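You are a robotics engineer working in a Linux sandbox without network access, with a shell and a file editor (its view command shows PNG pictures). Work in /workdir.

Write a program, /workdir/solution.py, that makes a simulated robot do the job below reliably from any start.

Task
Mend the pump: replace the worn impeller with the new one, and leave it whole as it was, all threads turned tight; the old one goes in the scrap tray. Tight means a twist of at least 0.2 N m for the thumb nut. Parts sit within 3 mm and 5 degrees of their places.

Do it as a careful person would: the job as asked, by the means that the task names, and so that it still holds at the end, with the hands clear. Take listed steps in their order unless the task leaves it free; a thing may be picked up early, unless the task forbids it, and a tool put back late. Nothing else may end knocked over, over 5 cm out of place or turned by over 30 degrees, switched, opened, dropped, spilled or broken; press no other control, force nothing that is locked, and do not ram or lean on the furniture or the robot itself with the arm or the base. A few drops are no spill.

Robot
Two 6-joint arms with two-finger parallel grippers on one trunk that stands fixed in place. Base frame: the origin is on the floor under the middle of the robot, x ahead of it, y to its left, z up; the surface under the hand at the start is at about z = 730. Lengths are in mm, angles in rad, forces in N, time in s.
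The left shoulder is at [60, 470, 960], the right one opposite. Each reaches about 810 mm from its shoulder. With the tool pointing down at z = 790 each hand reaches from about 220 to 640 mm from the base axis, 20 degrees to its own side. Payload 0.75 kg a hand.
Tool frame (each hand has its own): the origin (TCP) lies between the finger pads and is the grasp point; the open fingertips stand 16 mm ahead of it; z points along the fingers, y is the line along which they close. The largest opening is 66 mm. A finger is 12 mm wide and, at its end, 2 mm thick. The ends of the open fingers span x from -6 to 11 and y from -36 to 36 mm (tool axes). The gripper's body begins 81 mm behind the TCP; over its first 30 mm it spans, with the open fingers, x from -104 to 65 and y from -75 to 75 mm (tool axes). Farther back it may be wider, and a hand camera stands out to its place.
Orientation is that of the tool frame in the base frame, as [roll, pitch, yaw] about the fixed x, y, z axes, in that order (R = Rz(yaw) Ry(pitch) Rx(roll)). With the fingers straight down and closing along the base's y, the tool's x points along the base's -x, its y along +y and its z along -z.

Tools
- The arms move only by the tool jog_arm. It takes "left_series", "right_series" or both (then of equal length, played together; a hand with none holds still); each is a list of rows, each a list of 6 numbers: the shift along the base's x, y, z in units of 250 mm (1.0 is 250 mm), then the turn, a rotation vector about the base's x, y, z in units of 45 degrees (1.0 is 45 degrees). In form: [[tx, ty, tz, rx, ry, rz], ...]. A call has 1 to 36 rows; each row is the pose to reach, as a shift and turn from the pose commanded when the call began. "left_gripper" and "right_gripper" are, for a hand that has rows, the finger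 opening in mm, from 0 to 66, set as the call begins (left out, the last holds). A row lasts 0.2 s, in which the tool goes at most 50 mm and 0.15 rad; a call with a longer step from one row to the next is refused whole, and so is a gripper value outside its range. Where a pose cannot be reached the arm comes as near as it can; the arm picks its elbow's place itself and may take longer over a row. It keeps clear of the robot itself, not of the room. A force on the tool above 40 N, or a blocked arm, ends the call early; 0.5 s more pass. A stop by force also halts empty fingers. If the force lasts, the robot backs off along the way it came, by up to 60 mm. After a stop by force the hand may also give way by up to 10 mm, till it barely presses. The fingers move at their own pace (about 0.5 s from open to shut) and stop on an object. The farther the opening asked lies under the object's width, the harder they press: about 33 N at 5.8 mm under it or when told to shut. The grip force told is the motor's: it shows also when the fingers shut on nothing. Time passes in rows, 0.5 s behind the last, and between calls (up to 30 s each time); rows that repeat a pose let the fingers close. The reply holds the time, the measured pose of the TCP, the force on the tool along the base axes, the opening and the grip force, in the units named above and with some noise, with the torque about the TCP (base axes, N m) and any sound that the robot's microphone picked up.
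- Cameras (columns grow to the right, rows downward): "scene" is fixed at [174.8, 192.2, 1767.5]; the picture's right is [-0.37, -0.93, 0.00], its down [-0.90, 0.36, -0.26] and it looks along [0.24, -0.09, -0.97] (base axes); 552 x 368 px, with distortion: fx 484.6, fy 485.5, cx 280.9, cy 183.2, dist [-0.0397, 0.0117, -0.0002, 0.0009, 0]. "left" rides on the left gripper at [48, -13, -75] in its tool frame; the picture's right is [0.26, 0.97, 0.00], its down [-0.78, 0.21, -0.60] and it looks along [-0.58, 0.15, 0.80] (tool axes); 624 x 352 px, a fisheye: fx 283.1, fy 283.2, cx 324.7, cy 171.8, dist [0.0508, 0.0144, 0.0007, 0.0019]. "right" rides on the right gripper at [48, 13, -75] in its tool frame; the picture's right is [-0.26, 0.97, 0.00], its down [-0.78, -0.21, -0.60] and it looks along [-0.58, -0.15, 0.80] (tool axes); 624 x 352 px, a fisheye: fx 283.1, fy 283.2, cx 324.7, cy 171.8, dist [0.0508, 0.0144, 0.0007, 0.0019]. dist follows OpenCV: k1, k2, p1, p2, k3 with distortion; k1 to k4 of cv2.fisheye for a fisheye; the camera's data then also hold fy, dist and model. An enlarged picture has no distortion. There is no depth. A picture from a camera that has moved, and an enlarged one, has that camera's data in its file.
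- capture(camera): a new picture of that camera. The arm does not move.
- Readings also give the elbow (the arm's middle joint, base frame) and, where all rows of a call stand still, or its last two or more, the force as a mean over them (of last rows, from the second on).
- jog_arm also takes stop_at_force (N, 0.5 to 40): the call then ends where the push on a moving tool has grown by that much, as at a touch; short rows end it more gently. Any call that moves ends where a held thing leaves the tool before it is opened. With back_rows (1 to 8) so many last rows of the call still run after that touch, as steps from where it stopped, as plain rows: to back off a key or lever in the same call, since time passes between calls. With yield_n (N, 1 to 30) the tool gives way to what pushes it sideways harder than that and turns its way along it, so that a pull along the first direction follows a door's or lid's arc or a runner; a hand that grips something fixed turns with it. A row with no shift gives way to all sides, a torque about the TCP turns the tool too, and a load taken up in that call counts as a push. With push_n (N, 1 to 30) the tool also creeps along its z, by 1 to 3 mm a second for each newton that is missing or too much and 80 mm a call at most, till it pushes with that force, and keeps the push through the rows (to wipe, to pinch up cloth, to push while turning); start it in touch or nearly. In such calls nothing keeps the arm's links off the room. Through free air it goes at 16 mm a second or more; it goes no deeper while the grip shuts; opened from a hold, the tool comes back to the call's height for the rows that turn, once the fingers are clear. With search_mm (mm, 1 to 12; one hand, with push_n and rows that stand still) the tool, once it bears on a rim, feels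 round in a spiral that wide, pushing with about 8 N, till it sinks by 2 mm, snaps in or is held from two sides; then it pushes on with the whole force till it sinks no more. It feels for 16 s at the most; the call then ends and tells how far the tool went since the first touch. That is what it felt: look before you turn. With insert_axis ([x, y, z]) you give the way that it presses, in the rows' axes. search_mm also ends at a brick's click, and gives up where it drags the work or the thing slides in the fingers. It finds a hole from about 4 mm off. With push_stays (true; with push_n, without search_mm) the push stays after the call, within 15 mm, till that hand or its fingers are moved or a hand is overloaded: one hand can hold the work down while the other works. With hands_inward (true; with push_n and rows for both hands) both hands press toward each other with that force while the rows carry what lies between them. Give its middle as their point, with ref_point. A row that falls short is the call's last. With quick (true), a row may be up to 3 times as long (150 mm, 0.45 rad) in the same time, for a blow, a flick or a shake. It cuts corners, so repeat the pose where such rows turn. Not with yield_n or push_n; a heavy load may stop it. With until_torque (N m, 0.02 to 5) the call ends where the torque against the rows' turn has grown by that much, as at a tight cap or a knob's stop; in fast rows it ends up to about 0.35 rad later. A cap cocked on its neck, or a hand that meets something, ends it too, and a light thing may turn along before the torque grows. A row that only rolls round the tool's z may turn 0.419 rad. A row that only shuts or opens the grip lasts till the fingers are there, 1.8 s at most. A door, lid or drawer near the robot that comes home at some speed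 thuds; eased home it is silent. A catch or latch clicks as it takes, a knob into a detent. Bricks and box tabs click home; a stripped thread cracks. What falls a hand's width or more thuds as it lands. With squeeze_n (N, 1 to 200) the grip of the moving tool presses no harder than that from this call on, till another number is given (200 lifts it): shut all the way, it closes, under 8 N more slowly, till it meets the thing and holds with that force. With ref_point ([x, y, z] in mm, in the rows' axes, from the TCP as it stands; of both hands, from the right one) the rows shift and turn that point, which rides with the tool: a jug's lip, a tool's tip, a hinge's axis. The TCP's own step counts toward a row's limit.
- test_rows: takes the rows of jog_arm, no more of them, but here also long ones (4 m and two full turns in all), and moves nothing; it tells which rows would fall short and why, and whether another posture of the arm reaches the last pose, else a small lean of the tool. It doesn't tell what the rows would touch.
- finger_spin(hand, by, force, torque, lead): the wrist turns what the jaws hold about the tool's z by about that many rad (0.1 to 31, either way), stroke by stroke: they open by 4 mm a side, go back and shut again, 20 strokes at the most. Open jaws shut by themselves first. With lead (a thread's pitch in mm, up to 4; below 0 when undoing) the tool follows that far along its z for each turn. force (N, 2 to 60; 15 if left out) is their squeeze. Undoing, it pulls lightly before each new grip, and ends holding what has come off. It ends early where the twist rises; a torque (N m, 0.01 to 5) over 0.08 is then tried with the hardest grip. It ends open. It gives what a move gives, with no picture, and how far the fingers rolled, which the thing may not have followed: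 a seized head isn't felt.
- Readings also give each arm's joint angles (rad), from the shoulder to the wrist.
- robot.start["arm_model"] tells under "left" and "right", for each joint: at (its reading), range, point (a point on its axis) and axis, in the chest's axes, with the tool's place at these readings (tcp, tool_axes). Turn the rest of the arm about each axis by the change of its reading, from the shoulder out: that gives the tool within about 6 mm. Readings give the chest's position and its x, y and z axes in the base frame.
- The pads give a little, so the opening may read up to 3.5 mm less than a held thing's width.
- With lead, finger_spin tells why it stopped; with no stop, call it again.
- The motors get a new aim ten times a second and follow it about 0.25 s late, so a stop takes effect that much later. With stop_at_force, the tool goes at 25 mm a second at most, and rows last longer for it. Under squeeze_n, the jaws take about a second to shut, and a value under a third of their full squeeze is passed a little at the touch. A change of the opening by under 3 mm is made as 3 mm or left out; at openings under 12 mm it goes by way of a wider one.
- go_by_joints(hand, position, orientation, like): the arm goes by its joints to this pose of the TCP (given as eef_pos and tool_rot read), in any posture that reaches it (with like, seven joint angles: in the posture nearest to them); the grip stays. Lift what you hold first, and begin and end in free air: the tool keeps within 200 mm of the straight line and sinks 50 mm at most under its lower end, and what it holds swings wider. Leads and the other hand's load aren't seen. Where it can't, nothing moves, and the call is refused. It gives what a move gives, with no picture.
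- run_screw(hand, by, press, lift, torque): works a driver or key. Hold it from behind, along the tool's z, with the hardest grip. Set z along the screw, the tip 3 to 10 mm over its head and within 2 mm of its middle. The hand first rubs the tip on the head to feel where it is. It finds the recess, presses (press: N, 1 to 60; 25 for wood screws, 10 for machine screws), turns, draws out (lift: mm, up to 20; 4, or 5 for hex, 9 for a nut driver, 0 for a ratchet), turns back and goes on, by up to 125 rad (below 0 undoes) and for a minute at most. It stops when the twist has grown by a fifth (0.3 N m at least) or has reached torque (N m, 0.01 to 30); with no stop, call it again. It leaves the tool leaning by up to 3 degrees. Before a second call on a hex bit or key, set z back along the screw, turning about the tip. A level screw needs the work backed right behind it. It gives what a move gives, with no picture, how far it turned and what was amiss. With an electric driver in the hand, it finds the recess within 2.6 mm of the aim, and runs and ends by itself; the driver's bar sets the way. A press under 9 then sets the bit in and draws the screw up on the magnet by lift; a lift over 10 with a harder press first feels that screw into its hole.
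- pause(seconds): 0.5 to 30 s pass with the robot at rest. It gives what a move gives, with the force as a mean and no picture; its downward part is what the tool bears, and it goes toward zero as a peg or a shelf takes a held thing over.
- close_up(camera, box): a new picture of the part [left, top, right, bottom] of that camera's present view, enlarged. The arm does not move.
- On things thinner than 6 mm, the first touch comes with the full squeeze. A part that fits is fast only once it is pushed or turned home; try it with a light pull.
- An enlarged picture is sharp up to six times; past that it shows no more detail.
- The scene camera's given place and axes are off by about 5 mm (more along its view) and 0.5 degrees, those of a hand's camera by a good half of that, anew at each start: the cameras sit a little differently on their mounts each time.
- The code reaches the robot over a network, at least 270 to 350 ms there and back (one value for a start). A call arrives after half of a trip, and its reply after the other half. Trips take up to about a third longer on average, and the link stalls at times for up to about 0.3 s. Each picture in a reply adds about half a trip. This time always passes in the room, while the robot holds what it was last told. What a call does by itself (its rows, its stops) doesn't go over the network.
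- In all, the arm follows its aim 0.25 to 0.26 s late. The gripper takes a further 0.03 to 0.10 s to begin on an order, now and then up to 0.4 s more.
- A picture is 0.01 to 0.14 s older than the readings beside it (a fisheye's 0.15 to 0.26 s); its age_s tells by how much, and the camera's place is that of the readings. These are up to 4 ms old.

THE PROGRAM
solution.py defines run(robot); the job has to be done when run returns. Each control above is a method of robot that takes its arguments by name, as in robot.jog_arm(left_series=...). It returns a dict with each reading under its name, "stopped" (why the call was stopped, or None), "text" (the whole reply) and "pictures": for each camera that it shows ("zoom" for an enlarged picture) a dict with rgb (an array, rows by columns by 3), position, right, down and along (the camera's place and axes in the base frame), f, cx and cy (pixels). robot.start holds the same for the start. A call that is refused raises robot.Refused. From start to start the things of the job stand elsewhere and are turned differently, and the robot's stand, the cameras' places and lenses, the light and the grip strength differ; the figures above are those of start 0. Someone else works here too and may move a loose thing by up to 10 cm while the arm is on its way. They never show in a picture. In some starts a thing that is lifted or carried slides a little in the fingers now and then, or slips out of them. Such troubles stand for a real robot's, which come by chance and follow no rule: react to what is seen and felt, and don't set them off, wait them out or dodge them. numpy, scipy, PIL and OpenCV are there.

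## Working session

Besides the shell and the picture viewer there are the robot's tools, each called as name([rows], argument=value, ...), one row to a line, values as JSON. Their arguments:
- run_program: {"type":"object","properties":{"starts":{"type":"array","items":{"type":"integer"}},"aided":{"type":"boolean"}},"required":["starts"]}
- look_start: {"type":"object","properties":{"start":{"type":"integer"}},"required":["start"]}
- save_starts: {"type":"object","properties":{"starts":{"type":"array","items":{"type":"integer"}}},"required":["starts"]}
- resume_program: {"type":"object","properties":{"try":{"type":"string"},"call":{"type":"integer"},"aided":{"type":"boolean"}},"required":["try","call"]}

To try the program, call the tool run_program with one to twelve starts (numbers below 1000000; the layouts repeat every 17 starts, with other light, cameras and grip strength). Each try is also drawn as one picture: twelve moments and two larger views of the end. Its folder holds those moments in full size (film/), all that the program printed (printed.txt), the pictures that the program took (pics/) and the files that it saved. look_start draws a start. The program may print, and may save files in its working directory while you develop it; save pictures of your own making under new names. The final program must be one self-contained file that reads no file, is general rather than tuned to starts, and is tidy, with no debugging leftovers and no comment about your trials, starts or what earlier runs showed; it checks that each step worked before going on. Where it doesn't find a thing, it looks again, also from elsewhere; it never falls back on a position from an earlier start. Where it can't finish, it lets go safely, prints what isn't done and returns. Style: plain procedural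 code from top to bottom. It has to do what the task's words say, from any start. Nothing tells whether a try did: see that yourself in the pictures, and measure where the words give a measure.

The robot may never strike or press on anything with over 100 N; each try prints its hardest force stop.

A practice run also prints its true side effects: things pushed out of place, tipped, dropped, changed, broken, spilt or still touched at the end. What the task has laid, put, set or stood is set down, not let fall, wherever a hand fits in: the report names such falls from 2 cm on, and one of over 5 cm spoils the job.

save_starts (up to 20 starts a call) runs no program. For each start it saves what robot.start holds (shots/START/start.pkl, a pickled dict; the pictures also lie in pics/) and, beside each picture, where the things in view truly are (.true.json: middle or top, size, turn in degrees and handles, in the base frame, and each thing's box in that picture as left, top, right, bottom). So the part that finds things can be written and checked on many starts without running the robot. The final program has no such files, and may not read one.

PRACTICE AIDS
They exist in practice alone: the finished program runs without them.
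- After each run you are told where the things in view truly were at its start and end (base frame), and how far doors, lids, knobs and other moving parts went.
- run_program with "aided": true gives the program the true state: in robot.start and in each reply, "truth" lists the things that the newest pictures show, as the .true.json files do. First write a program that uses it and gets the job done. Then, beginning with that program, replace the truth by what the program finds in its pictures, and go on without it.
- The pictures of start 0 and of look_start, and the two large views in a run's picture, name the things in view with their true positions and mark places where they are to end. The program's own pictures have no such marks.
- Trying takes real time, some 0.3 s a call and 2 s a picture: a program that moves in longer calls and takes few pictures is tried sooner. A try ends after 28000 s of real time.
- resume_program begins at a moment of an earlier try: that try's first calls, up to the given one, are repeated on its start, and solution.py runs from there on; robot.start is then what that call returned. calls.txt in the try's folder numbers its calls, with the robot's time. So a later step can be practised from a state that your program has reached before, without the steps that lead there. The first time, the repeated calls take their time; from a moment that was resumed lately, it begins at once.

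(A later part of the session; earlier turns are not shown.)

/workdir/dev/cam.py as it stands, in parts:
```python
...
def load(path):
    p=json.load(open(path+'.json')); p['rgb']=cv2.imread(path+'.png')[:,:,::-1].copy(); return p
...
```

run_program(starts=[196,197,198,199,200,201,202,203,204,205], aided=true)

```text
start 196: the program ran to its end; ended at 2013 s after 498 calls; force stops 0; side effects: none; picture: runs/069_start196/film.png
truly, at the start (base frame, mm): new impeller middle [478.0, -239.0, 753.0], turned -119.0 degrees; pump cover middle [379.0, 80.0, 852.0], turned -90.0 degrees; inlet strainer middle [379.0, 80.0, 863.0], turned -90.0 degrees; thumb nut middle [379.0, 146.0, 858.0], turned -90.0 degrees; thumb nut middle [379.0, 14.0, 858.0], turned -90.0 degrees; scrap tray top [457.0, -76.0, 746.0], turned -179.0 degrees; coolant pump middle [386.0, 80.0, 802.0], turned -90.0 degrees; scrap tray middle [457.0, -76.0, 754.0], turned -179.0 degrees; pump board middle [359.0, 80.0, 742.0], turned -90.0 degrees
truly, at the end (base frame, mm): new impeller middle [478.0, -239.0, 753.0], turned -119.0 degrees; pump cover middle [551.0, 212.0, 742.0], turned -119.0 degrees; inlet strainer middle [296.0, 386.0, 759.0], turned -90.0 degrees; hub cap middle [380.0, 80.0, 849.0], turned -90.0 degrees; thumb nut middle [379.0, 260.0, 750.0], turned -172.0 degrees; thumb nut middle [310.0, 258.0, 750.0], turned -161.0 degrees; worn impeller middle [380.0, 80.0, 831.0], turned -90.0 degrees; scrap tray top [457.0, -76.0, 746.0], turned -179.0 degrees
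Trouble: the right thumb nut slipped out of the fingers.
Trouble: the strainer slipped out of the fingers.
Trouble: the cover slipped out of the fingers.
Trouble: the cover is not to be found.
Trouble: the cover is not to be found.
Trouble: the cover is not to be found.
Trouble: the cover is not to be found.
Trouble: the cover is not where it was.
Trouble: the cover is not where it was.
Trouble: the cover is not to be found.
Not done: take off the cover; pull off the hub cap; lay the worn impeller in the scrap tray; fit the new impeller; press on the hub cap; fit the cover; fit the strainer; tighten the right thumb nut; tighten the left thumb nut.

start 197: the program ran to its end; ended at 2067 s after 889 calls; force stops 0; side effects: none; picture: runs/069_start197/film.png
truly, at the start (base frame, mm): new impeller middle [553.0, -243.0, 753.0], turned 10.0 degrees; pump cover middle [479.0, 80.0, 852.0], turned -90.0 degrees; inlet strainer middle [479.0, 80.0, 863.0], turned -90.0 degrees; thumb nut middle [479.0, 146.0, 858.0], turned -90.0 degrees; thumb nut middle [479.0, 14.0, 858.0], turned -90.0 degrees; scrap tray top [389.0, -190.0, 746.0], turned -90.0 degrees; scrap tray middle [389.0, -190.0, 754.0], turned -90.0 degrees; coolant pump middle [486.0, 80.0, 802.0], turned -90.0 degrees; pump board middle [459.0, 80.0, 742.0], turned -90.0 degrees
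truly, at the end (base frame, mm): pump cover middle [480.0, 78.0, 852.0], turned -90.0 degrees; inlet strainer middle [480.0, 78.0, 863.0], turned -90.0 degrees; thumb nut middle [480.0, 145.0, 858.0], turned -133.0 degrees; thumb nut middle [480.0, 13.0, 858.0], turned -164.0 degrees; worn impeller middle [346.0, -146.0, 753.0], turned -64.0 degrees; scrap tray top [449.0, -211.0, 746.0], turned -121.0 degrees
Trouble: the right thumb nut slipped out of the fingers.
Trouble: the left thumb nut slipped out of the fingers.
Trouble: the cover slipped out of the fingers.
Trouble: the worn impeller slipped out of the fingers.
Trouble: the new impeller is not where it was.
Trouble: the cover slipped out of the fingers.
Trouble: the right thumb nut is not where it was.
Trouble: the right thumb nut is not where it was.
Trouble: the right thumb nut slipped out of the fingers.
Trouble: the left thumb nut slipped out of the fingers.
The pump is mended.

start 198: the program ran to its end; ended at 1422 s after 428 calls; force stops 0; side effects: none; picture: runs/069_start198/film.png
truly, at the start (base frame, mm): new impeller middle [476.0, -158.0, 753.0], turned -29.0 degrees; pump cover middle [429.0, 130.0, 852.0], turned -90.0 degrees; inlet strainer middle [429.0, 130.0, 863.0], turned -90.0 degrees; thumb nut middle [429.0, 196.0, 858.0], turned -90.0 degrees; thumb nut middle [429.0, 64.0, 858.0], turned -90.0 degrees; scrap tray top [339.0, -140.0, 746.0], turned -90.0 degrees; scrap tray middle [339.0, -140.0, 754.0], turned -90.0 degrees; coolant pump middle [436.0, 130.0, 802.0], turned -90.0 degrees; pump board middle [409.0, 130.0, 742.0], turned -90.0 degrees
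truly, at the end (base frame, mm): new impeller middle [476.0, -158.0, 753.0], turned -29.0 degrees; pump cover middle [577.0, 200.0, 753.0], turned -72.0 degrees; inlet strainer middle [349.0, 435.0, 759.0], turned -90.0 degrees; hub cap middle [430.0, 130.0, 849.0], turned -90.0 degrees; thumb nut middle [429.0, 310.0, 750.0], turned -165.0 degrees; thumb nut middle [361.0, 309.0, 750.0], turned 168.0 degrees; worn impeller middle [430.0, 130.0, 831.0], turned -90.0 degrees; scrap tray top [339.0, -140.0, 746.0], turned -90.0 degrees
Trouble: the right thumb nut slipped out of the fingers.
Trouble: the left thumb nut slipped out of the fingers.
Trouble: the cover slipped out of the fingers.
Trouble: the cover is not to be found.
Trouble: the cover is not to be found.
Trouble: the cover is not to be found.
Trouble: the cover is not to be found.
Trouble: the cover cannot be turned over here.
Trouble: the cover cannot be turned over here.
Trouble: the cover cannot be turned over here.
Not done: take off the cover; pull off the hub cap; lay the worn impeller in the scrap tray; fit the new impeller; press on the hub cap; fit the cover; fit the strainer; tighten the right thumb nut; tighten the left thumb nut.

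start 199: the program ran to its end; ended at 382 s after 142 calls; force stops 0; side effects: none; picture: runs/069_start199/film.png
truly, at the start (base frame, mm): new impeller middle [415.0, 36.0, 753.0], turned 177.0 degrees; pump cover middle [429.0, 180.0, 852.0], turned -90.0 degrees; inlet strainer middle [429.0, 180.0, 863.0], turned -90.0 degrees; thumb nut middle [429.0, 246.0, 858.0], turned -90.0 degrees; thumb nut middle [429.0, 114.0, 858.0], turned -90.0 degrees; scrap tray top [430.0, -117.0, 746.0], turned 40.0 degrees; scrap tray middle [430.0, -117.0, 754.0], turned 40.0 degrees; coolant pump middle [436.0, 180.0, 802.0], turned -90.0 degrees; pump board middle [409.0, 180.0, 742.0], turned -90.0 degrees
truly, at the end (base frame, mm): new impeller middle [415.0, 36.0, 753.0], turned 177.0 degrees; pump cover middle [429.0, 179.0, 852.0], turned -90.0 degrees; inlet strainer middle [533.0, 298.0, 759.0], turned 104.0 degrees; hub cap middle [429.0, 179.0, 849.0], turned -90.0 degrees; thumb nut middle [429.0, 358.0, 750.0], turned -177.0 degrees; thumb nut middle [359.0, 360.0, 750.0], turned -150.0 degrees; worn impeller middle [429.0, 179.0, 831.0], turned -90.0 degrees; scrap tray top [430.0, -117.0, 746.0], turned 40.0 degrees
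Trouble: the right thumb nut slipped out of the fingers.
Trouble: the left thumb nut slipped out of the fingers.
Trouble: the strainer slipped out of the fingers.
Trouble: the strainer cannot be turned over here.
Trouble: the strainer cannot be turned over here.
Trouble: the strainer cannot be turned over here.
Trouble: the strainer cannot be turned over here.
Trouble: the strainer cannot be turned over here.
Trouble: the strainer cannot be turned over here.
Trouble: the strainer cannot be turned over here.
Not done: take off the strainer; take off the cover; pull off the hub cap; lay the worn impeller in the scrap tray; fit the new impeller; press on the hub cap; fit the cover; fit the strainer; tighten the right thumb nut; tighten the left thumb nut.

start 200: the program ran to its end; ended at 1430 s after 443 calls; force stops 0; side effects: none; picture: runs/069_start200/film.png
truly, at the start (base frame, mm): new impeller middle [485.0, -155.0, 753.0], turned -34.0 degrees; pump cover middle [429.0, 130.0, 852.0], turned -90.0 degrees; inlet strainer middle [429.0, 130.0, 863.0], turned -90.0 degrees; thumb nut middle [429.0, 196.0, 858.0], turned -90.0 degrees; thumb nut middle [429.0, 64.0, 858.0], turned -90.0 degrees; scrap tray top [339.0, -140.0, 746.0], turned -90.0 degrees; coolant pump middle [436.0, 130.0, 802.0], turned -90.0 degrees; scrap tray middle [339.0, -140.0, 754.0], turned -90.0 degrees; pump board middle [409.0, 130.0, 742.0], turned -90.0 degrees; leaflet middle [721.0, 159.0, 863.0], turned -90.0 degrees
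truly, at the end (base frame, mm): new impeller middle [485.0, -155.0, 753.0], turned -34.0 degrees; pump cover middle [482.0, 435.0, 754.0], turned -90.0 degrees; inlet strainer middle [349.0, 436.0, 759.0], turned -90.0 degrees; hub cap middle [501.0, 310.0, 749.0], turned -55.0 degrees; thumb nut middle [431.0, 309.0, 750.0], turned -172.0 degrees; thumb nut middle [359.0, 309.0, 750.0], turned -142.0 degrees; worn impeller middle [417.0, 136.0, 854.0], turned -99.0 degrees; scrap tray top [339.0, -140.0, 746.0], turned -90.0 degrees
Trouble: the right thumb nut slipped out of the fingers.
Trouble: the cover slipped out of the fingers.
Trouble: the worn impeller slipped out of the fingers.
Trouble: the worn impeller is not where it was.
Trouble: the worn impeller is not where it was.
Trouble: the worn impeller is not to be found.
Trouble: the worn impeller is not to be found.
Trouble: the worn impeller is not to be found.
Trouble: the worn impeller is not to be found.
Trouble: the worn impeller is not to be found.
Not done: lay the worn impeller in the scrap tray; fit the new impeller; press on the hub cap; fit the cover; fit the strainer; tighten the right thumb nut; tighten the left thumb nut.

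start 201: the program ran to its end; ended at 1569 s after 728 calls; force stops 0; side effects: none; picture: runs/069_start201/film.png
truly, at the start (base frame, mm): new impeller middle [371.0, -63.0, 753.0], turned -10.0 degrees; pump cover middle [379.0, 80.0, 852.0], turned -90.0 degrees; inlet strainer middle [379.0, 80.0, 863.0], turned -90.0 degrees; thumb nut middle [379.0, 146.0, 858.0], turned -90.0 degrees; thumb nut middle [379.0, 14.0, 858.0], turned -90.0 degrees; scrap tray top [384.0, -207.0, 746.0], turned -71.0 degrees; coolant pump middle [386.0, 80.0, 802.0], turned -90.0 degrees; pump board middle [359.0, 80.0, 742.0], turned -90.0 degrees; scrap tray middle [384.0, -207.0, 754.0], turned -71.0 degrees
truly, at the end (base frame, mm): pump cover middle [381.0, 79.0, 852.0], turned -90.0 degrees; inlet strainer middle [381.0, 79.0, 863.0], turned -90.0 degrees; thumb nut middle [380.0, 145.0, 858.0], turned 103.0 degrees; thumb nut middle [380.0, 13.0, 858.0], turned 48.0 degrees; worn impeller middle [384.0, -205.0, 757.0], turned 172.0 degrees; scrap tray top [384.0, -207.0, 746.0], turned -71.0 degrees
Trouble: the right thumb nut slipped out of the fingers.
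Trouble: the left thumb nut slipped out of the fingers.
Trouble: the strainer slipped out of the fingers.
Trouble: the cover slipped out of the fingers.
Trouble: the hub cap slipped out of the fingers.
Trouble: the worn impeller slipped out of the fingers.
Trouble: the new impeller slipped out of the fingers.
Trouble: the cover slipped out of the fingers.
Trouble: the right thumb nut slipped out of the fingers.
Trouble: the left thumb nut slipped out of the fingers.
The pump is mended.

start 202: the program ran to its end; ended at 1770 s after 720 calls; force stops 0; side effects: none; picture: runs/069_start202/film.png
truly, at the start (base frame, mm): new impeller middle [477.0, -29.0, 753.0], turned -11.0 degrees; pump cover middle [429.0, 130.0, 852.0], turned -90.0 degrees; inlet strainer middle [429.0, 130.0, 863.0], turned -90.0 degrees; thumb nut middle [429.0, 196.0, 858.0], turned -90.0 degrees; thumb nut middle [429.0, 64.0, 858.0], turned -90.0 degrees; scrap tray top [339.0, -140.0, 746.0], turned -90.0 degrees; scrap tray middle [339.0, -140.0, 754.0], turned -90.0 degrees; coolant pump middle [436.0, 130.0, 802.0], turned -90.0 degrees; pump board middle [409.0, 130.0, 742.0], turned -90.0 degrees
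truly, at the end (base frame, mm): pump cover middle [428.0, 131.0, 852.0], turned -90.0 degrees; inlet strainer middle [429.0, 130.0, 863.0], turned -90.0 degrees; thumb nut middle [429.0, 196.0, 858.0], turned 84.0 degrees; thumb nut middle [428.0, 64.0, 858.0], turned 159.0 degrees; worn impeller middle [340.0, -140.0, 757.0], turned 161.0 degrees; scrap tray top [339.0, -140.0, 746.0], turned -90.0 degrees
Trouble: the right thumb nut slipped out of the fingers.
Trouble: the left thumb nut slipped out of the fingers.
Trouble: the strainer slipped out of the fingers.
Trouble: the strainer is not where it was.
Trouble: the strainer is not where it was.
Trouble: the cover slipped out of the fingers.
Trouble: the worn impeller slipped out of the fingers.
Trouble: the worn impeller is not where it was.
Trouble: the strainer slipped out of the fingers.
Trouble: the right thumb nut slipped out of the fingers.
The pump is mended.

start 203: the program ran to its end; ended at 1755 s after 772 calls; force stops 0; side effects: none; picture: runs/069_start203/film.png
truly, at the start (base frame, mm): new impeller middle [523.0, -236.0, 753.0], turned 24.0 degrees; pump cover middle [429.0, 80.0, 852.0], turned -90.0 degrees; inlet strainer middle [429.0, 80.0, 863.0], turned -90.0 degrees; thumb nut middle [429.0, 146.0, 858.0], turned -90.0 degrees; thumb nut middle [429.0, 14.0, 858.0], turned -90.0 degrees; scrap tray top [339.0, -190.0, 746.0], turned -90.0 degrees; scrap tray middle [339.0, -190.0, 754.0], turned -90.0 degrees; coolant pump middle [436.0, 80.0, 802.0], turned -90.0 degrees; pump board middle [409.0, 80.0, 742.0], turned -90.0 degrees
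truly, at the end (base frame, mm): pump cover middle [429.0, 79.0, 852.0], turned -90.0 degrees; inlet strainer middle [429.0, 79.0, 863.0], turned -90.0 degrees; thumb nut middle [429.0, 145.0, 858.0], turned 141.0 degrees; thumb nut middle [429.0, 13.0, 858.0], turned -113.0 degrees; worn impeller middle [339.0, -189.0, 757.0], turned -47.0 degrees; scrap tray top [339.0, -190.0, 746.0], turned -90.0 degrees
Trouble: the strainer slipped out of the fingers.
Trouble: the cover slipped out of the fingers.
Trouble: the worn impeller slipped out of the fingers.
Trouble: the worn impeller is not where it was.
Trouble: the new impeller slipped out of the fingers.
Trouble: the hub cap slipped out of the fingers.
Trouble: the cover slipped out of the fingers.
Trouble: the right thumb nut slipped out of the fingers.
Trouble: the left thumb nut slipped out of the fingers.
The pump is mended.

start 204: the program ran to its end; ended at 2233 s after 1070 calls; force stops 0; side effects: none; picture: runs/069_start204/film.png
truly, at the start (base frame, mm): new impeller middle [466.0, 67.0, 753.0], turned -152.0 degrees; pump cover middle [429.0, 230.0, 852.0], turned -90.0 degrees; inlet strainer middle [429.0, 230.0, 863.0], turned -90.0 degrees; thumb nut middle [429.0, 296.0, 858.0], turned -90.0 degrees; thumb nut middle [429.0, 164.0, 858.0], turned -90.0 degrees; scrap tray top [339.0, -40.0, 746.0], turned -90.0 degrees; scrap tray middle [339.0, -40.0, 754.0], turned -90.0 degrees; coolant pump middle [436.0, 230.0, 802.0], turned -90.0 degrees; pump board middle [409.0, 230.0, 742.0], turned -90.0 degrees
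truly, at the end (base frame, mm): pump cover middle [432.0, 228.0, 852.0], turned -90.0 degrees; inlet strainer middle [432.0, 229.0, 863.0], turned -90.0 degrees; thumb nut middle [431.0, 295.0, 858.0], turned 98.0 degrees; thumb nut middle [431.0, 163.0, 858.0], turned -106.0 degrees; worn impeller middle [340.0, -40.0, 757.0], turned -87.0 degrees; scrap tray top [339.0, -40.0, 746.0], turned -90.0 degrees; coolant pump middle [438.0, 229.0, 802.0], turned -90.0 degrees
Trouble: the right thumb nut slipped out of the fingers.
Trouble: the left thumb nut slipped out of the fingers.
Trouble: the strainer slipped out of the fingers.
Trouble: the cover slipped out of the fingers.
Trouble: the hub cap slipped out of the fingers.
Trouble: the fingers missed the hub cap.
Trouble: the hub cap is not where it was.
Trouble: the hub cap is not where it was.
Trouble: the hub cap is not where it was.
Trouble: the hub cap is not where it was.
Trouble: the hub cap is not where it was.
Trouble: the worn impeller slipped out of the fingers.
Trouble: the new impeller slipped out of the fingers.
Trouble: the hub cap is not where it was.
Trouble: the hub cap is not where it was.
Trouble: the hub cap is not where it was.
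Trouble: the cover slipped out of the fingers.
Trouble: the right thumb nut slipped out of the fingers.
Trouble: the left thumb nut slipped out of the fingers.
The pump is mended.

start 205: the program ran to its end; ended at 1625 s after 727 calls; force stops 0; side effects: none; picture: runs/069_start205/film.png
truly, at the start (base frame, mm): new impeller middle [470.0, -142.0, 753.0], turned 120.0 degrees; pump cover middle [429.0, 130.0, 852.0], turned -90.0 degrees; inlet strainer middle [429.0, 130.0, 863.0], turned -90.0 degrees; thumb nut middle [429.0, 196.0, 858.0], turned -90.0 degrees; thumb nut middle [429.0, 64.0, 858.0], turned -90.0 degrees; scrap tray top [339.0, -140.0, 746.0], turned -90.0 degrees; scrap tray middle [339.0, -140.0, 754.0], turned -90.0 degrees; coolant pump middle [436.0, 130.0, 802.0], turned -90.0 degrees; pump board middle [409.0, 130.0, 742.0], turned -90.0 degrees
truly, at the end (base frame, mm): pump cover middle [431.0, 128.0, 852.0], turned -90.0 degrees; inlet strainer middle [431.0, 128.0, 863.0], turned -90.0 degrees; thumb nut middle [431.0, 195.0, 858.0], turned 178.0 degrees; thumb nut middle [430.0, 63.0, 858.0], turned -162.0 degrees; worn impeller middle [340.0, -139.0, 757.0], turned -114.0 degrees; scrap tray top [339.0, -140.0, 746.0], turned -90.0 degrees
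Trouble: the right thumb nut slipped out of the fingers.
Trouble: the left thumb nut slipped out of the fingers.
Trouble: the cover slipped out of the fingers.
Trouble: the hub cap slipped out of the fingers.
Trouble: the worn impeller slipped out of the fingers.
Trouble: the worn impeller is not where it was.
Trouble: the new impeller slipped out of the fingers.
Trouble: the strainer slipped out of the fingers.
Trouble: the right thumb nut slipped out of the fingers.
Trouble: the left thumb nut slipped out of the fingers.
The pump is mended.
```

```bash
cd /workdir; cp final_067.py solution.py; f=runs/069_start197/dev.txt; a=$(grep -n "SCRAP" $f | head -1 | cut -d: -f1); b=$(grep -n "CHECKPOINT 08" $f | cut -d: -f1); sed -n ${a},${b}p $f | grep -v -E "settle|FEEL" | awk '!/ fit / || ($0 ~ /share (0\.[5-9]|1\.)/)' | grep -E "fit|[A-Z]{4}" | cut -c1-230 | tail -70; python3 - <<'E'
import pickle
L=pickle.load(open('/workdir/runs/069_start197/log.pkl','rb')); last={}
for l in L:
    for t in l['r'].get('truth',[]) or []:
        if 'centre' in t and ('tray' in t['name'] or 'impeller' in t['name']):
            k=t['name']; v=tuple(round(x/6) for x in t['centre'])
            if last.get(k)!=v: print(l['n'],k,t['centre'],t['yaw'],t['tilt']); last[k]=v
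E
```

```text
[309 766s] SCRAP
[309 766s] PARK left worn impeller
[309 766s] PICK left worn impeller
[313 775s]   fit 849 pump share 0.79 n 239 (484.1 84.3 742.1 | h 0.4 tilt 0.0 -0.0) moved [ 0.06  0.19 -0.48  0.    0.01  0.05] [(487.0, 79.0, 802.0, -90.0, 0)]
[324 799s] DROP worn impeller row 34 from (-129.2 -105.2 62.4 | h -16.6 tilt -0.2 0.0)
[326 801s] TROUBLE in park the worn impeller slipped out of the fingers
[326 801s] RECOVER
[329 808s] SEARCH worn impeller
[329 808s] SPOT_FROM_HAND left worn impeller
[331 811s]   fit 854 worn impeller share 0.57 n 8 (483.1 78.1 820.0 | h 0.4 tilt 1.9 10.9) moved [-0.98 -5.52 -0.18  3.32  1.89 -0.22] [(350.0, -26.0, 753.0, -107.0, 0)]
[331 811s]   fit 855 worn impeller share 0.60 n 24 (481.2 84.1 819.6 | h 0.4 tilt -9.5 -0.9) moved [-3.52 -0.18 -0.65  0.88  4.74  0.1 ] [(350.0, -26.0, 753.0, -107.0, 0)]
[331 811s]   fit 863 worn impeller share 0.96 n 155 (354.5 -21.2 741.3 | h -2.7 tilt 0.0 -0.0) moved [-1.01  0.34 -0.73  0.01  0.01 -2.67] [(350.0, -26.0, 753.0, -107.0, 0)]
[331 811s] FOUND worn impeller (354.5 -21.2 741.3 | h -2.7 tilt 0.0 0.0) tilt 0 [(350.0, -26.0, 753.0, -107.0, 0)]
[331 811s] SCRAP
[334 822s]   fit 864 pump share 0.81 n 290 (486.9 82.9 748.1 | h -0.2 tilt -2.6 -0.1) moved [ 2.72 -1.35  5.98  0.09 -2.56 -0.56] [(487.0, 79.0, 802.0, -90.0, 0)]
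[336 826s]   fit 865 pump share 0.82 n 280 (484.9 82.9 741.8 | h 0.3 tilt 0.1 0.0) moved [ 0.77 -1.33 -0.29 -0.03  0.11 -0.03] [(487.0, 79.0, 802.0, -90.0, 0)]
[338 830s]   fit 866 pump share 0.78 n 206 (482.9 83.6 741.3 | h 0.3 tilt -0.0 0.2) moved [-1.2  -0.62 -0.83 -0.16 -0.01 -0.1 ] [(487.0, 79.0, 802.0, -90.0, 0)]
[340 835s]   fit 867 pump share 0.80 n 281 (483.0 80.6 742.3 | h 0.2 tilt -0.0 0.1) moved [-1.12 -3.65  0.13 -0.07 -0.05 -0.22] [(487.0, 79.0, 802.0, -90.0, 0)]
[340 835s]   fit 868 fingers share 1.00 n 72 (2.5 0.2 -3.2 | h 0.0 tilt -0.0 0.0) moved [ 2.53  0.16 -3.21 -0.03 -0.03  0.01] 
[340 835s]   fit 869 fingers share 1.00 n 72 (2.5 0.2 -3.2 | h 0.0 tilt -0.0 0.0) moved [ 2.53  0.16 -0.2  -0.03 -0.03  0.  ] 
[340 835s]   fit 870 fingers share 1.00 n 72 (2.5 0.2 -3.2 | h 0.0 tilt -0.0 0.0) moved [ 2.53  0.16 -6.19 -0.03 -0.02  0.  ] 
[340 835s]   fit 871 fingers share 1.00 n 72 (2.5 0.2 -3.2 | h 0.0 tilt -0.0 0.0) moved [ 2.53  0.16  2.79 -0.03 -0.04  0.  ] 
[340 835s]   fit 872 fingers share 1.00 n 72 (2.5 0.2 -3.2 | h 0.0 tilt -0.0 0.0) moved [ 2.52  0.16 -9.18 -0.02 -0.03  0.  ] 
[343 842s]   fit 873 scrap tray share 0.69 n 149 (398.6 -188.2 742.2 | h -89.8 tilt 0.0 -0.0) moved [ 7.96  1.07  0.18  0.    0.   -0.24] [(389.0, -191.0, 754.0, -90.0, 0)]
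[345 844s]   fit 874 scrap tray share 0.65 n 138 (398.4 -188.0 742.4 | h -89.9 tilt 0.0 -0.0) moved [-0.23  0.26  0.2   0.    0.   -0.08] [(389.0, -191.0, 754.0, -90.0, 0)]
[345 844s] PICK right worn impeller
[349 853s]   fit 875 worn impeller share 0.90 n 111 (355.6 -24.7 741.7 | h -1.5 tilt -0.0 0.0) moved [ 1.14 -3.45  0.43 -0.02 -0.02  1.16] [(350.0, -26.0, 753.0, -107.0, 0)]
[357 870s]   fit 876 scrap tray share 0.80 n 83 (398.9 -188.5 742.6 | h -89.5 tilt -0.0 -0.0) moved [ 0.5  -0.51  0.18  0.   -0.    0.37] [(389.0, -191.0, 754.0, -90.0, 0)]
[358 872s] SET_DOWN right
[358 872s] CHECK_GRASP right
[359 872s]   fit 877 worn impeller share 0.98 n 93 (398.8 -189.1 798.2 | h -63.9 tilt 0.1 -0.0) moved [ 0.79  0.67  0.23 -0.06  0.33  0.  ] [(389.0, -192.0, 808.0, -164.0, 0)]
[359 872s]   fit 878 worn impeller share 0.98 n 93 (398.7 -189.1 798.2 | h -63.9 tilt 0.2 -0.1) moved [ 0.77  0.69  0.24  0.    0.45 -0.  ] [(389.0, -192.0, 808.0, -164.0, 0)]
[367 886s]   fit 879 worn impeller share 0.88 n 126 (400.3 -186.8 747.0 | h -66.2 tilt 0.0 0.0) moved [-0.36  0.19  0.4  -0.02  0.01 -2.22] [(391.0, -190.0, 757.0, -164.0, 0)]
[369 889s]   fit 880 scrap tray share 0.64 n 127 (398.5 -188.0 742.4 | h -89.8 tilt 0.0 -0.0) moved [-0.37  0.44 -0.12  0.    0.   -0.31] [(389.0, -191.0, 754.0, -90.0, 0)]
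[369 889s] CHECKPOINT 07 call 369
[369 889s] INSTALL new impeller
[369 889s] PARK right new impeller
[369 889s] PICK right new impeller
[372 894s]   fit 881 new impeller share 0.54 n 80 (565.6 -235.1 742.3 | h 1.5 tilt -0.0 -0.0) moved [ 8.84  3.78  0.34  0.   -0.    1.44] [(553.0, -243.0, 753.0, 10.0, 0)]
[372 894s]   fit 882 new impeller share 0.84 n 125 (564.6 -235.5 744.8 | h 0.1 tilt -0.2 0.3) moved [ 7.77  3.41  2.75 -0.33 -0.18 -0.01] [(553.0, -243.0, 753.0, 10.0, 0)]
[374 897s]   fit 884 new impeller share 0.81 n 117 (565.6 -234.6 744.7 | h 0.0 tilt -0.0 -0.0) moved [ 1.01  0.87 -0.05  0.01 -0.01 -0.  ] [(553.0, -243.0, 753.0, 10.0, 0)]
[381 915s] SET_DOWN right
[381 915s] CHECK_GRASP right
[382 915s]   fit 885 new impeller share 0.79 n 71 (355.8 -22.4 772.7 | h 78.4 tilt -0.2 -0.4) moved [ 0.54 -2.13 -0.38  0.09 -0.2  -0.01] [(350.0, -24.0, 783.0, 88.0, 1)]
[382 915s]   fit 886 new impeller share 0.77 n 69 (355.9 -22.4 772.7 | h 78.5 tilt -0.5 -0.4) moved [ 0.56 -2.13 -0.42  0.13 -0.46 -0.  ] [(350.0, -24.0, 783.0, 88.0, 1)]
[390 929s]   fit 887 new impeller share 0.74 n 93 (354.1 -20.4 742.3 | h 78.7 tilt -0.0 0.0) moved [ 0.33  0.19  0.32 -0.02 -0.    0.  ] [(348.0, -22.0, 753.0, 87.0, 0)]
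[395 945s]   fit 888 pump share 0.78 n 163 (483.5 84.2 742.1 | h 0.4 tilt -0.0 -0.0) moved [-0.61 -0.05 -0.05  0.   -0.   -0.03] [(487.0, 79.0, 802.0, -90.0, 0)]
[395 945s] PICK left new impeller
[399 953s] TROUBLE in pick the new impeller is not where it was
[399 953s] RECOVER
[402 961s] SEARCH new impeller
[402 961s] SPOT_FROM_HAND left new impeller
[404 965s]   fit 906 new impeller share 0.71 n 17 (479.2 82.3 819.7 | h 0.3 tilt -1.9 11.2) moved [-4.3  -1.29 -0.44  3.08 -1.93  0.23] [(359.0, 47.0, 753.0, 89.0, 0)]
[404 965s]   fit 908 new impeller share 0.62 n 100 (362.8 52.1 743.9 | h 2.1 tilt 0.0 -0.0) moved [-0.71  0.85  1.86  0.    0.03  2.08] [(359.0, 47.0, 753.0, 89.0, 0)]
[404 965s]   fit 909 new impeller share 0.70 n 113 (362.3 52.3 743.9 | h 0.0 tilt 1.6 -0.9) moved [-1.16  1.05  1.93  0.93  1.61  0.01] [(359.0, 47.0, 753.0, 89.0, 0)]
[404 965s] INSTALL new impeller
[407 971s]   fit 911 pump share 0.76 n 161 (483.8 84.2 742.2 | h 0.4 tilt -0.0 0.0) moved [ 0.23 -0.02  0.08 -0.01 -0.    0.02] [(487.0, 79.0, 802.0, -90.0, 0)]
[407 971s] PICK left new impeller
[410 978s]   fit 912 new impeller share 0.80 n 109 (363.5 51.8 743.8 | h 0.4 tilt -0.0 -0.0) moved [ 0.67 -0.32 -0.04  0.01 -0.   -1.69] [(359.0, 47.0, 753.0, 89.0, 0)]
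[414 987s] INSERT left
[418 995s]   fit 913 pump share 0.74 n 78 (483.9 84.3 742.3 | h 0.3 tilt -0.0 0.0) moved [ 0.13  0.13  0.09 -0.01 -0.   -0.04] [(487.0, 79.0, 802.0, -90.0, 0)]
[418 995s] CHECK_GRASP left
[419 995s]   fit 914 new impeller share 0.71 n 66 (485.6 82.9 865.0 | h -22.6 tilt -0.2 0.2) moved [ 1.56 -1.46 -2.43 -0.13 -0.06 -0.  ] [(481.0, 78.0, 875.0, 67.0, 0)]
[419 995s]   fit 915 new impeller share 0.74 n 74 (485.9 83.0 862.9 | h -22.6 tilt 2.1 -1.9) moved [ 1.85 -1.29 -4.54  1.99  2.26 -0.02] [(481.0, 78.0, 875.0, 67.0, 0)]
[430 1018s] IS_ON_SEAT left new impeller
[431 1018s]   fit 916 pump share 0.69 n 207 (483.8 84.1 742.2 | h 0.4 tilt 0.0 -0.0) moved [-0.04 -0.26 -0.05  0.01  0.    0.07] [(487.0, 79.0, 802.0, -90.0, 0)]
[432 1018s]   fit 917 new impeller share 0.64 n 74 (484.2 83.9 820.0 | h 0.4 tilt 0.5 -0.1) moved [ 0.39 -0.19 -0.22  0.09  0.47  0.  ] [(480.0, 79.0, 831.0, 67.0, 0)]
[432 1018s] CHECKPOINT 08 call 432
0 new impeller [553.0, -243.0, 753.0] 10.0 0
0 scrap tray [389.0, -190.0, 754.0] -90.0 0
276 worn impeller [480.0, 79.0, 831.0] -90.0 0
321 worn impeller [479.0, 79.0, 874.0] -90.0 1
322 worn impeller [480.0, 78.0, 904.0] -90.0 1
323 worn impeller [350.0, -27.0, 906.0] -107.0 1
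324 worn impeller [350.0, -27.0, 817.0] -107.0 1
325 worn impeller [350.0, -26.0, 753.0] -107.0 0
353 worn impeller [349.0, -25.0, 767.0] -102.0 0
354 worn impeller [349.0, -26.0, 905.0] -102.0 0
355 worn impeller [376.0, -203.0, 906.0] -165.0 0
356 worn impeller [376.0, -203.0, 823.0] -164.0 1
358 worn impeller [389.0, -192.0, 808.0] -164.0 0
360 worn impeller [390.0, -191.0, 783.0] -164.0 0
361 worn impeller [390.0, -191.0, 773.0] -164.0 0
362 worn impeller [390.0, -190.0, 764.0] -164.0 0
363 worn impeller [391.0, -190.0, 757.0] -164.0 0
378 new impeller [552.0, -243.0, 766.0] 10.0 0
379 new impeller [553.0, -244.0, 902.0] 10.0 0
380 new impeller [349.0, -26.0, 904.0] 88.0 1
381 new impeller [350.0, -24.0, 783.0] 88.0 1
384 new impeller [348.0, -23.0, 769.0] 88.0 1
385 new impeller [348.0, -23.0, 759.0] 88.0 1
398 new impeller [359.0, 47.0, 753.0] 89.0 0
414 new impeller [359.0, 47.0, 766.0] 90.0 0
415 new impeller [360.0, 47.0, 900.0] 90.0 0
416 new impeller [481.0, 79.0, 902.0] 67.0 0
417 new impeller [481.0, 78.0, 875.0] 67.0 0
420 new impeller [479.0, 79.0, 865.0] 67.0 3
424 new impeller [479.0, 80.0, 857.0] 67.0 3
425 new impeller [479.0, 80.0, 850.0] 67.0 3
426 new impeller [479.0, 79.0, 842.0] 67.0 3
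427 new impeller [479.0, 79.0, 833.0] 67.0 3
428 new impeller [480.0, 79.0, 831.0] 67.0 0
583 worn impeller [373.0, -180.0, 757.0] 178.0 0
583 scrap tray [374.0, -181.0, 754.0] -105.0 0
584 worn impeller [385.0, -187.0, 791.0] 178.0 2
584 scrap tray [386.0, -188.0, 788.0] -106.0 2
585 worn impeller [385.0, -188.0, 904.0] 178.0 2
585 scrap tray [386.0, -189.0, 902.0] -106.0 2
586 worn impeller [361.0, -167.0, 906.0] 151.0 19
586 scrap tray [363.0, -169.0, 905.0] -133.0 19
587 worn impeller [345.0, -147.0, 753.0] -63.0 178
587 scrap tray [368.0, -177.0, 864.0] -136.0 102
588 scrap tray [450.0, -210.0, 754.0] -121.0 0
```

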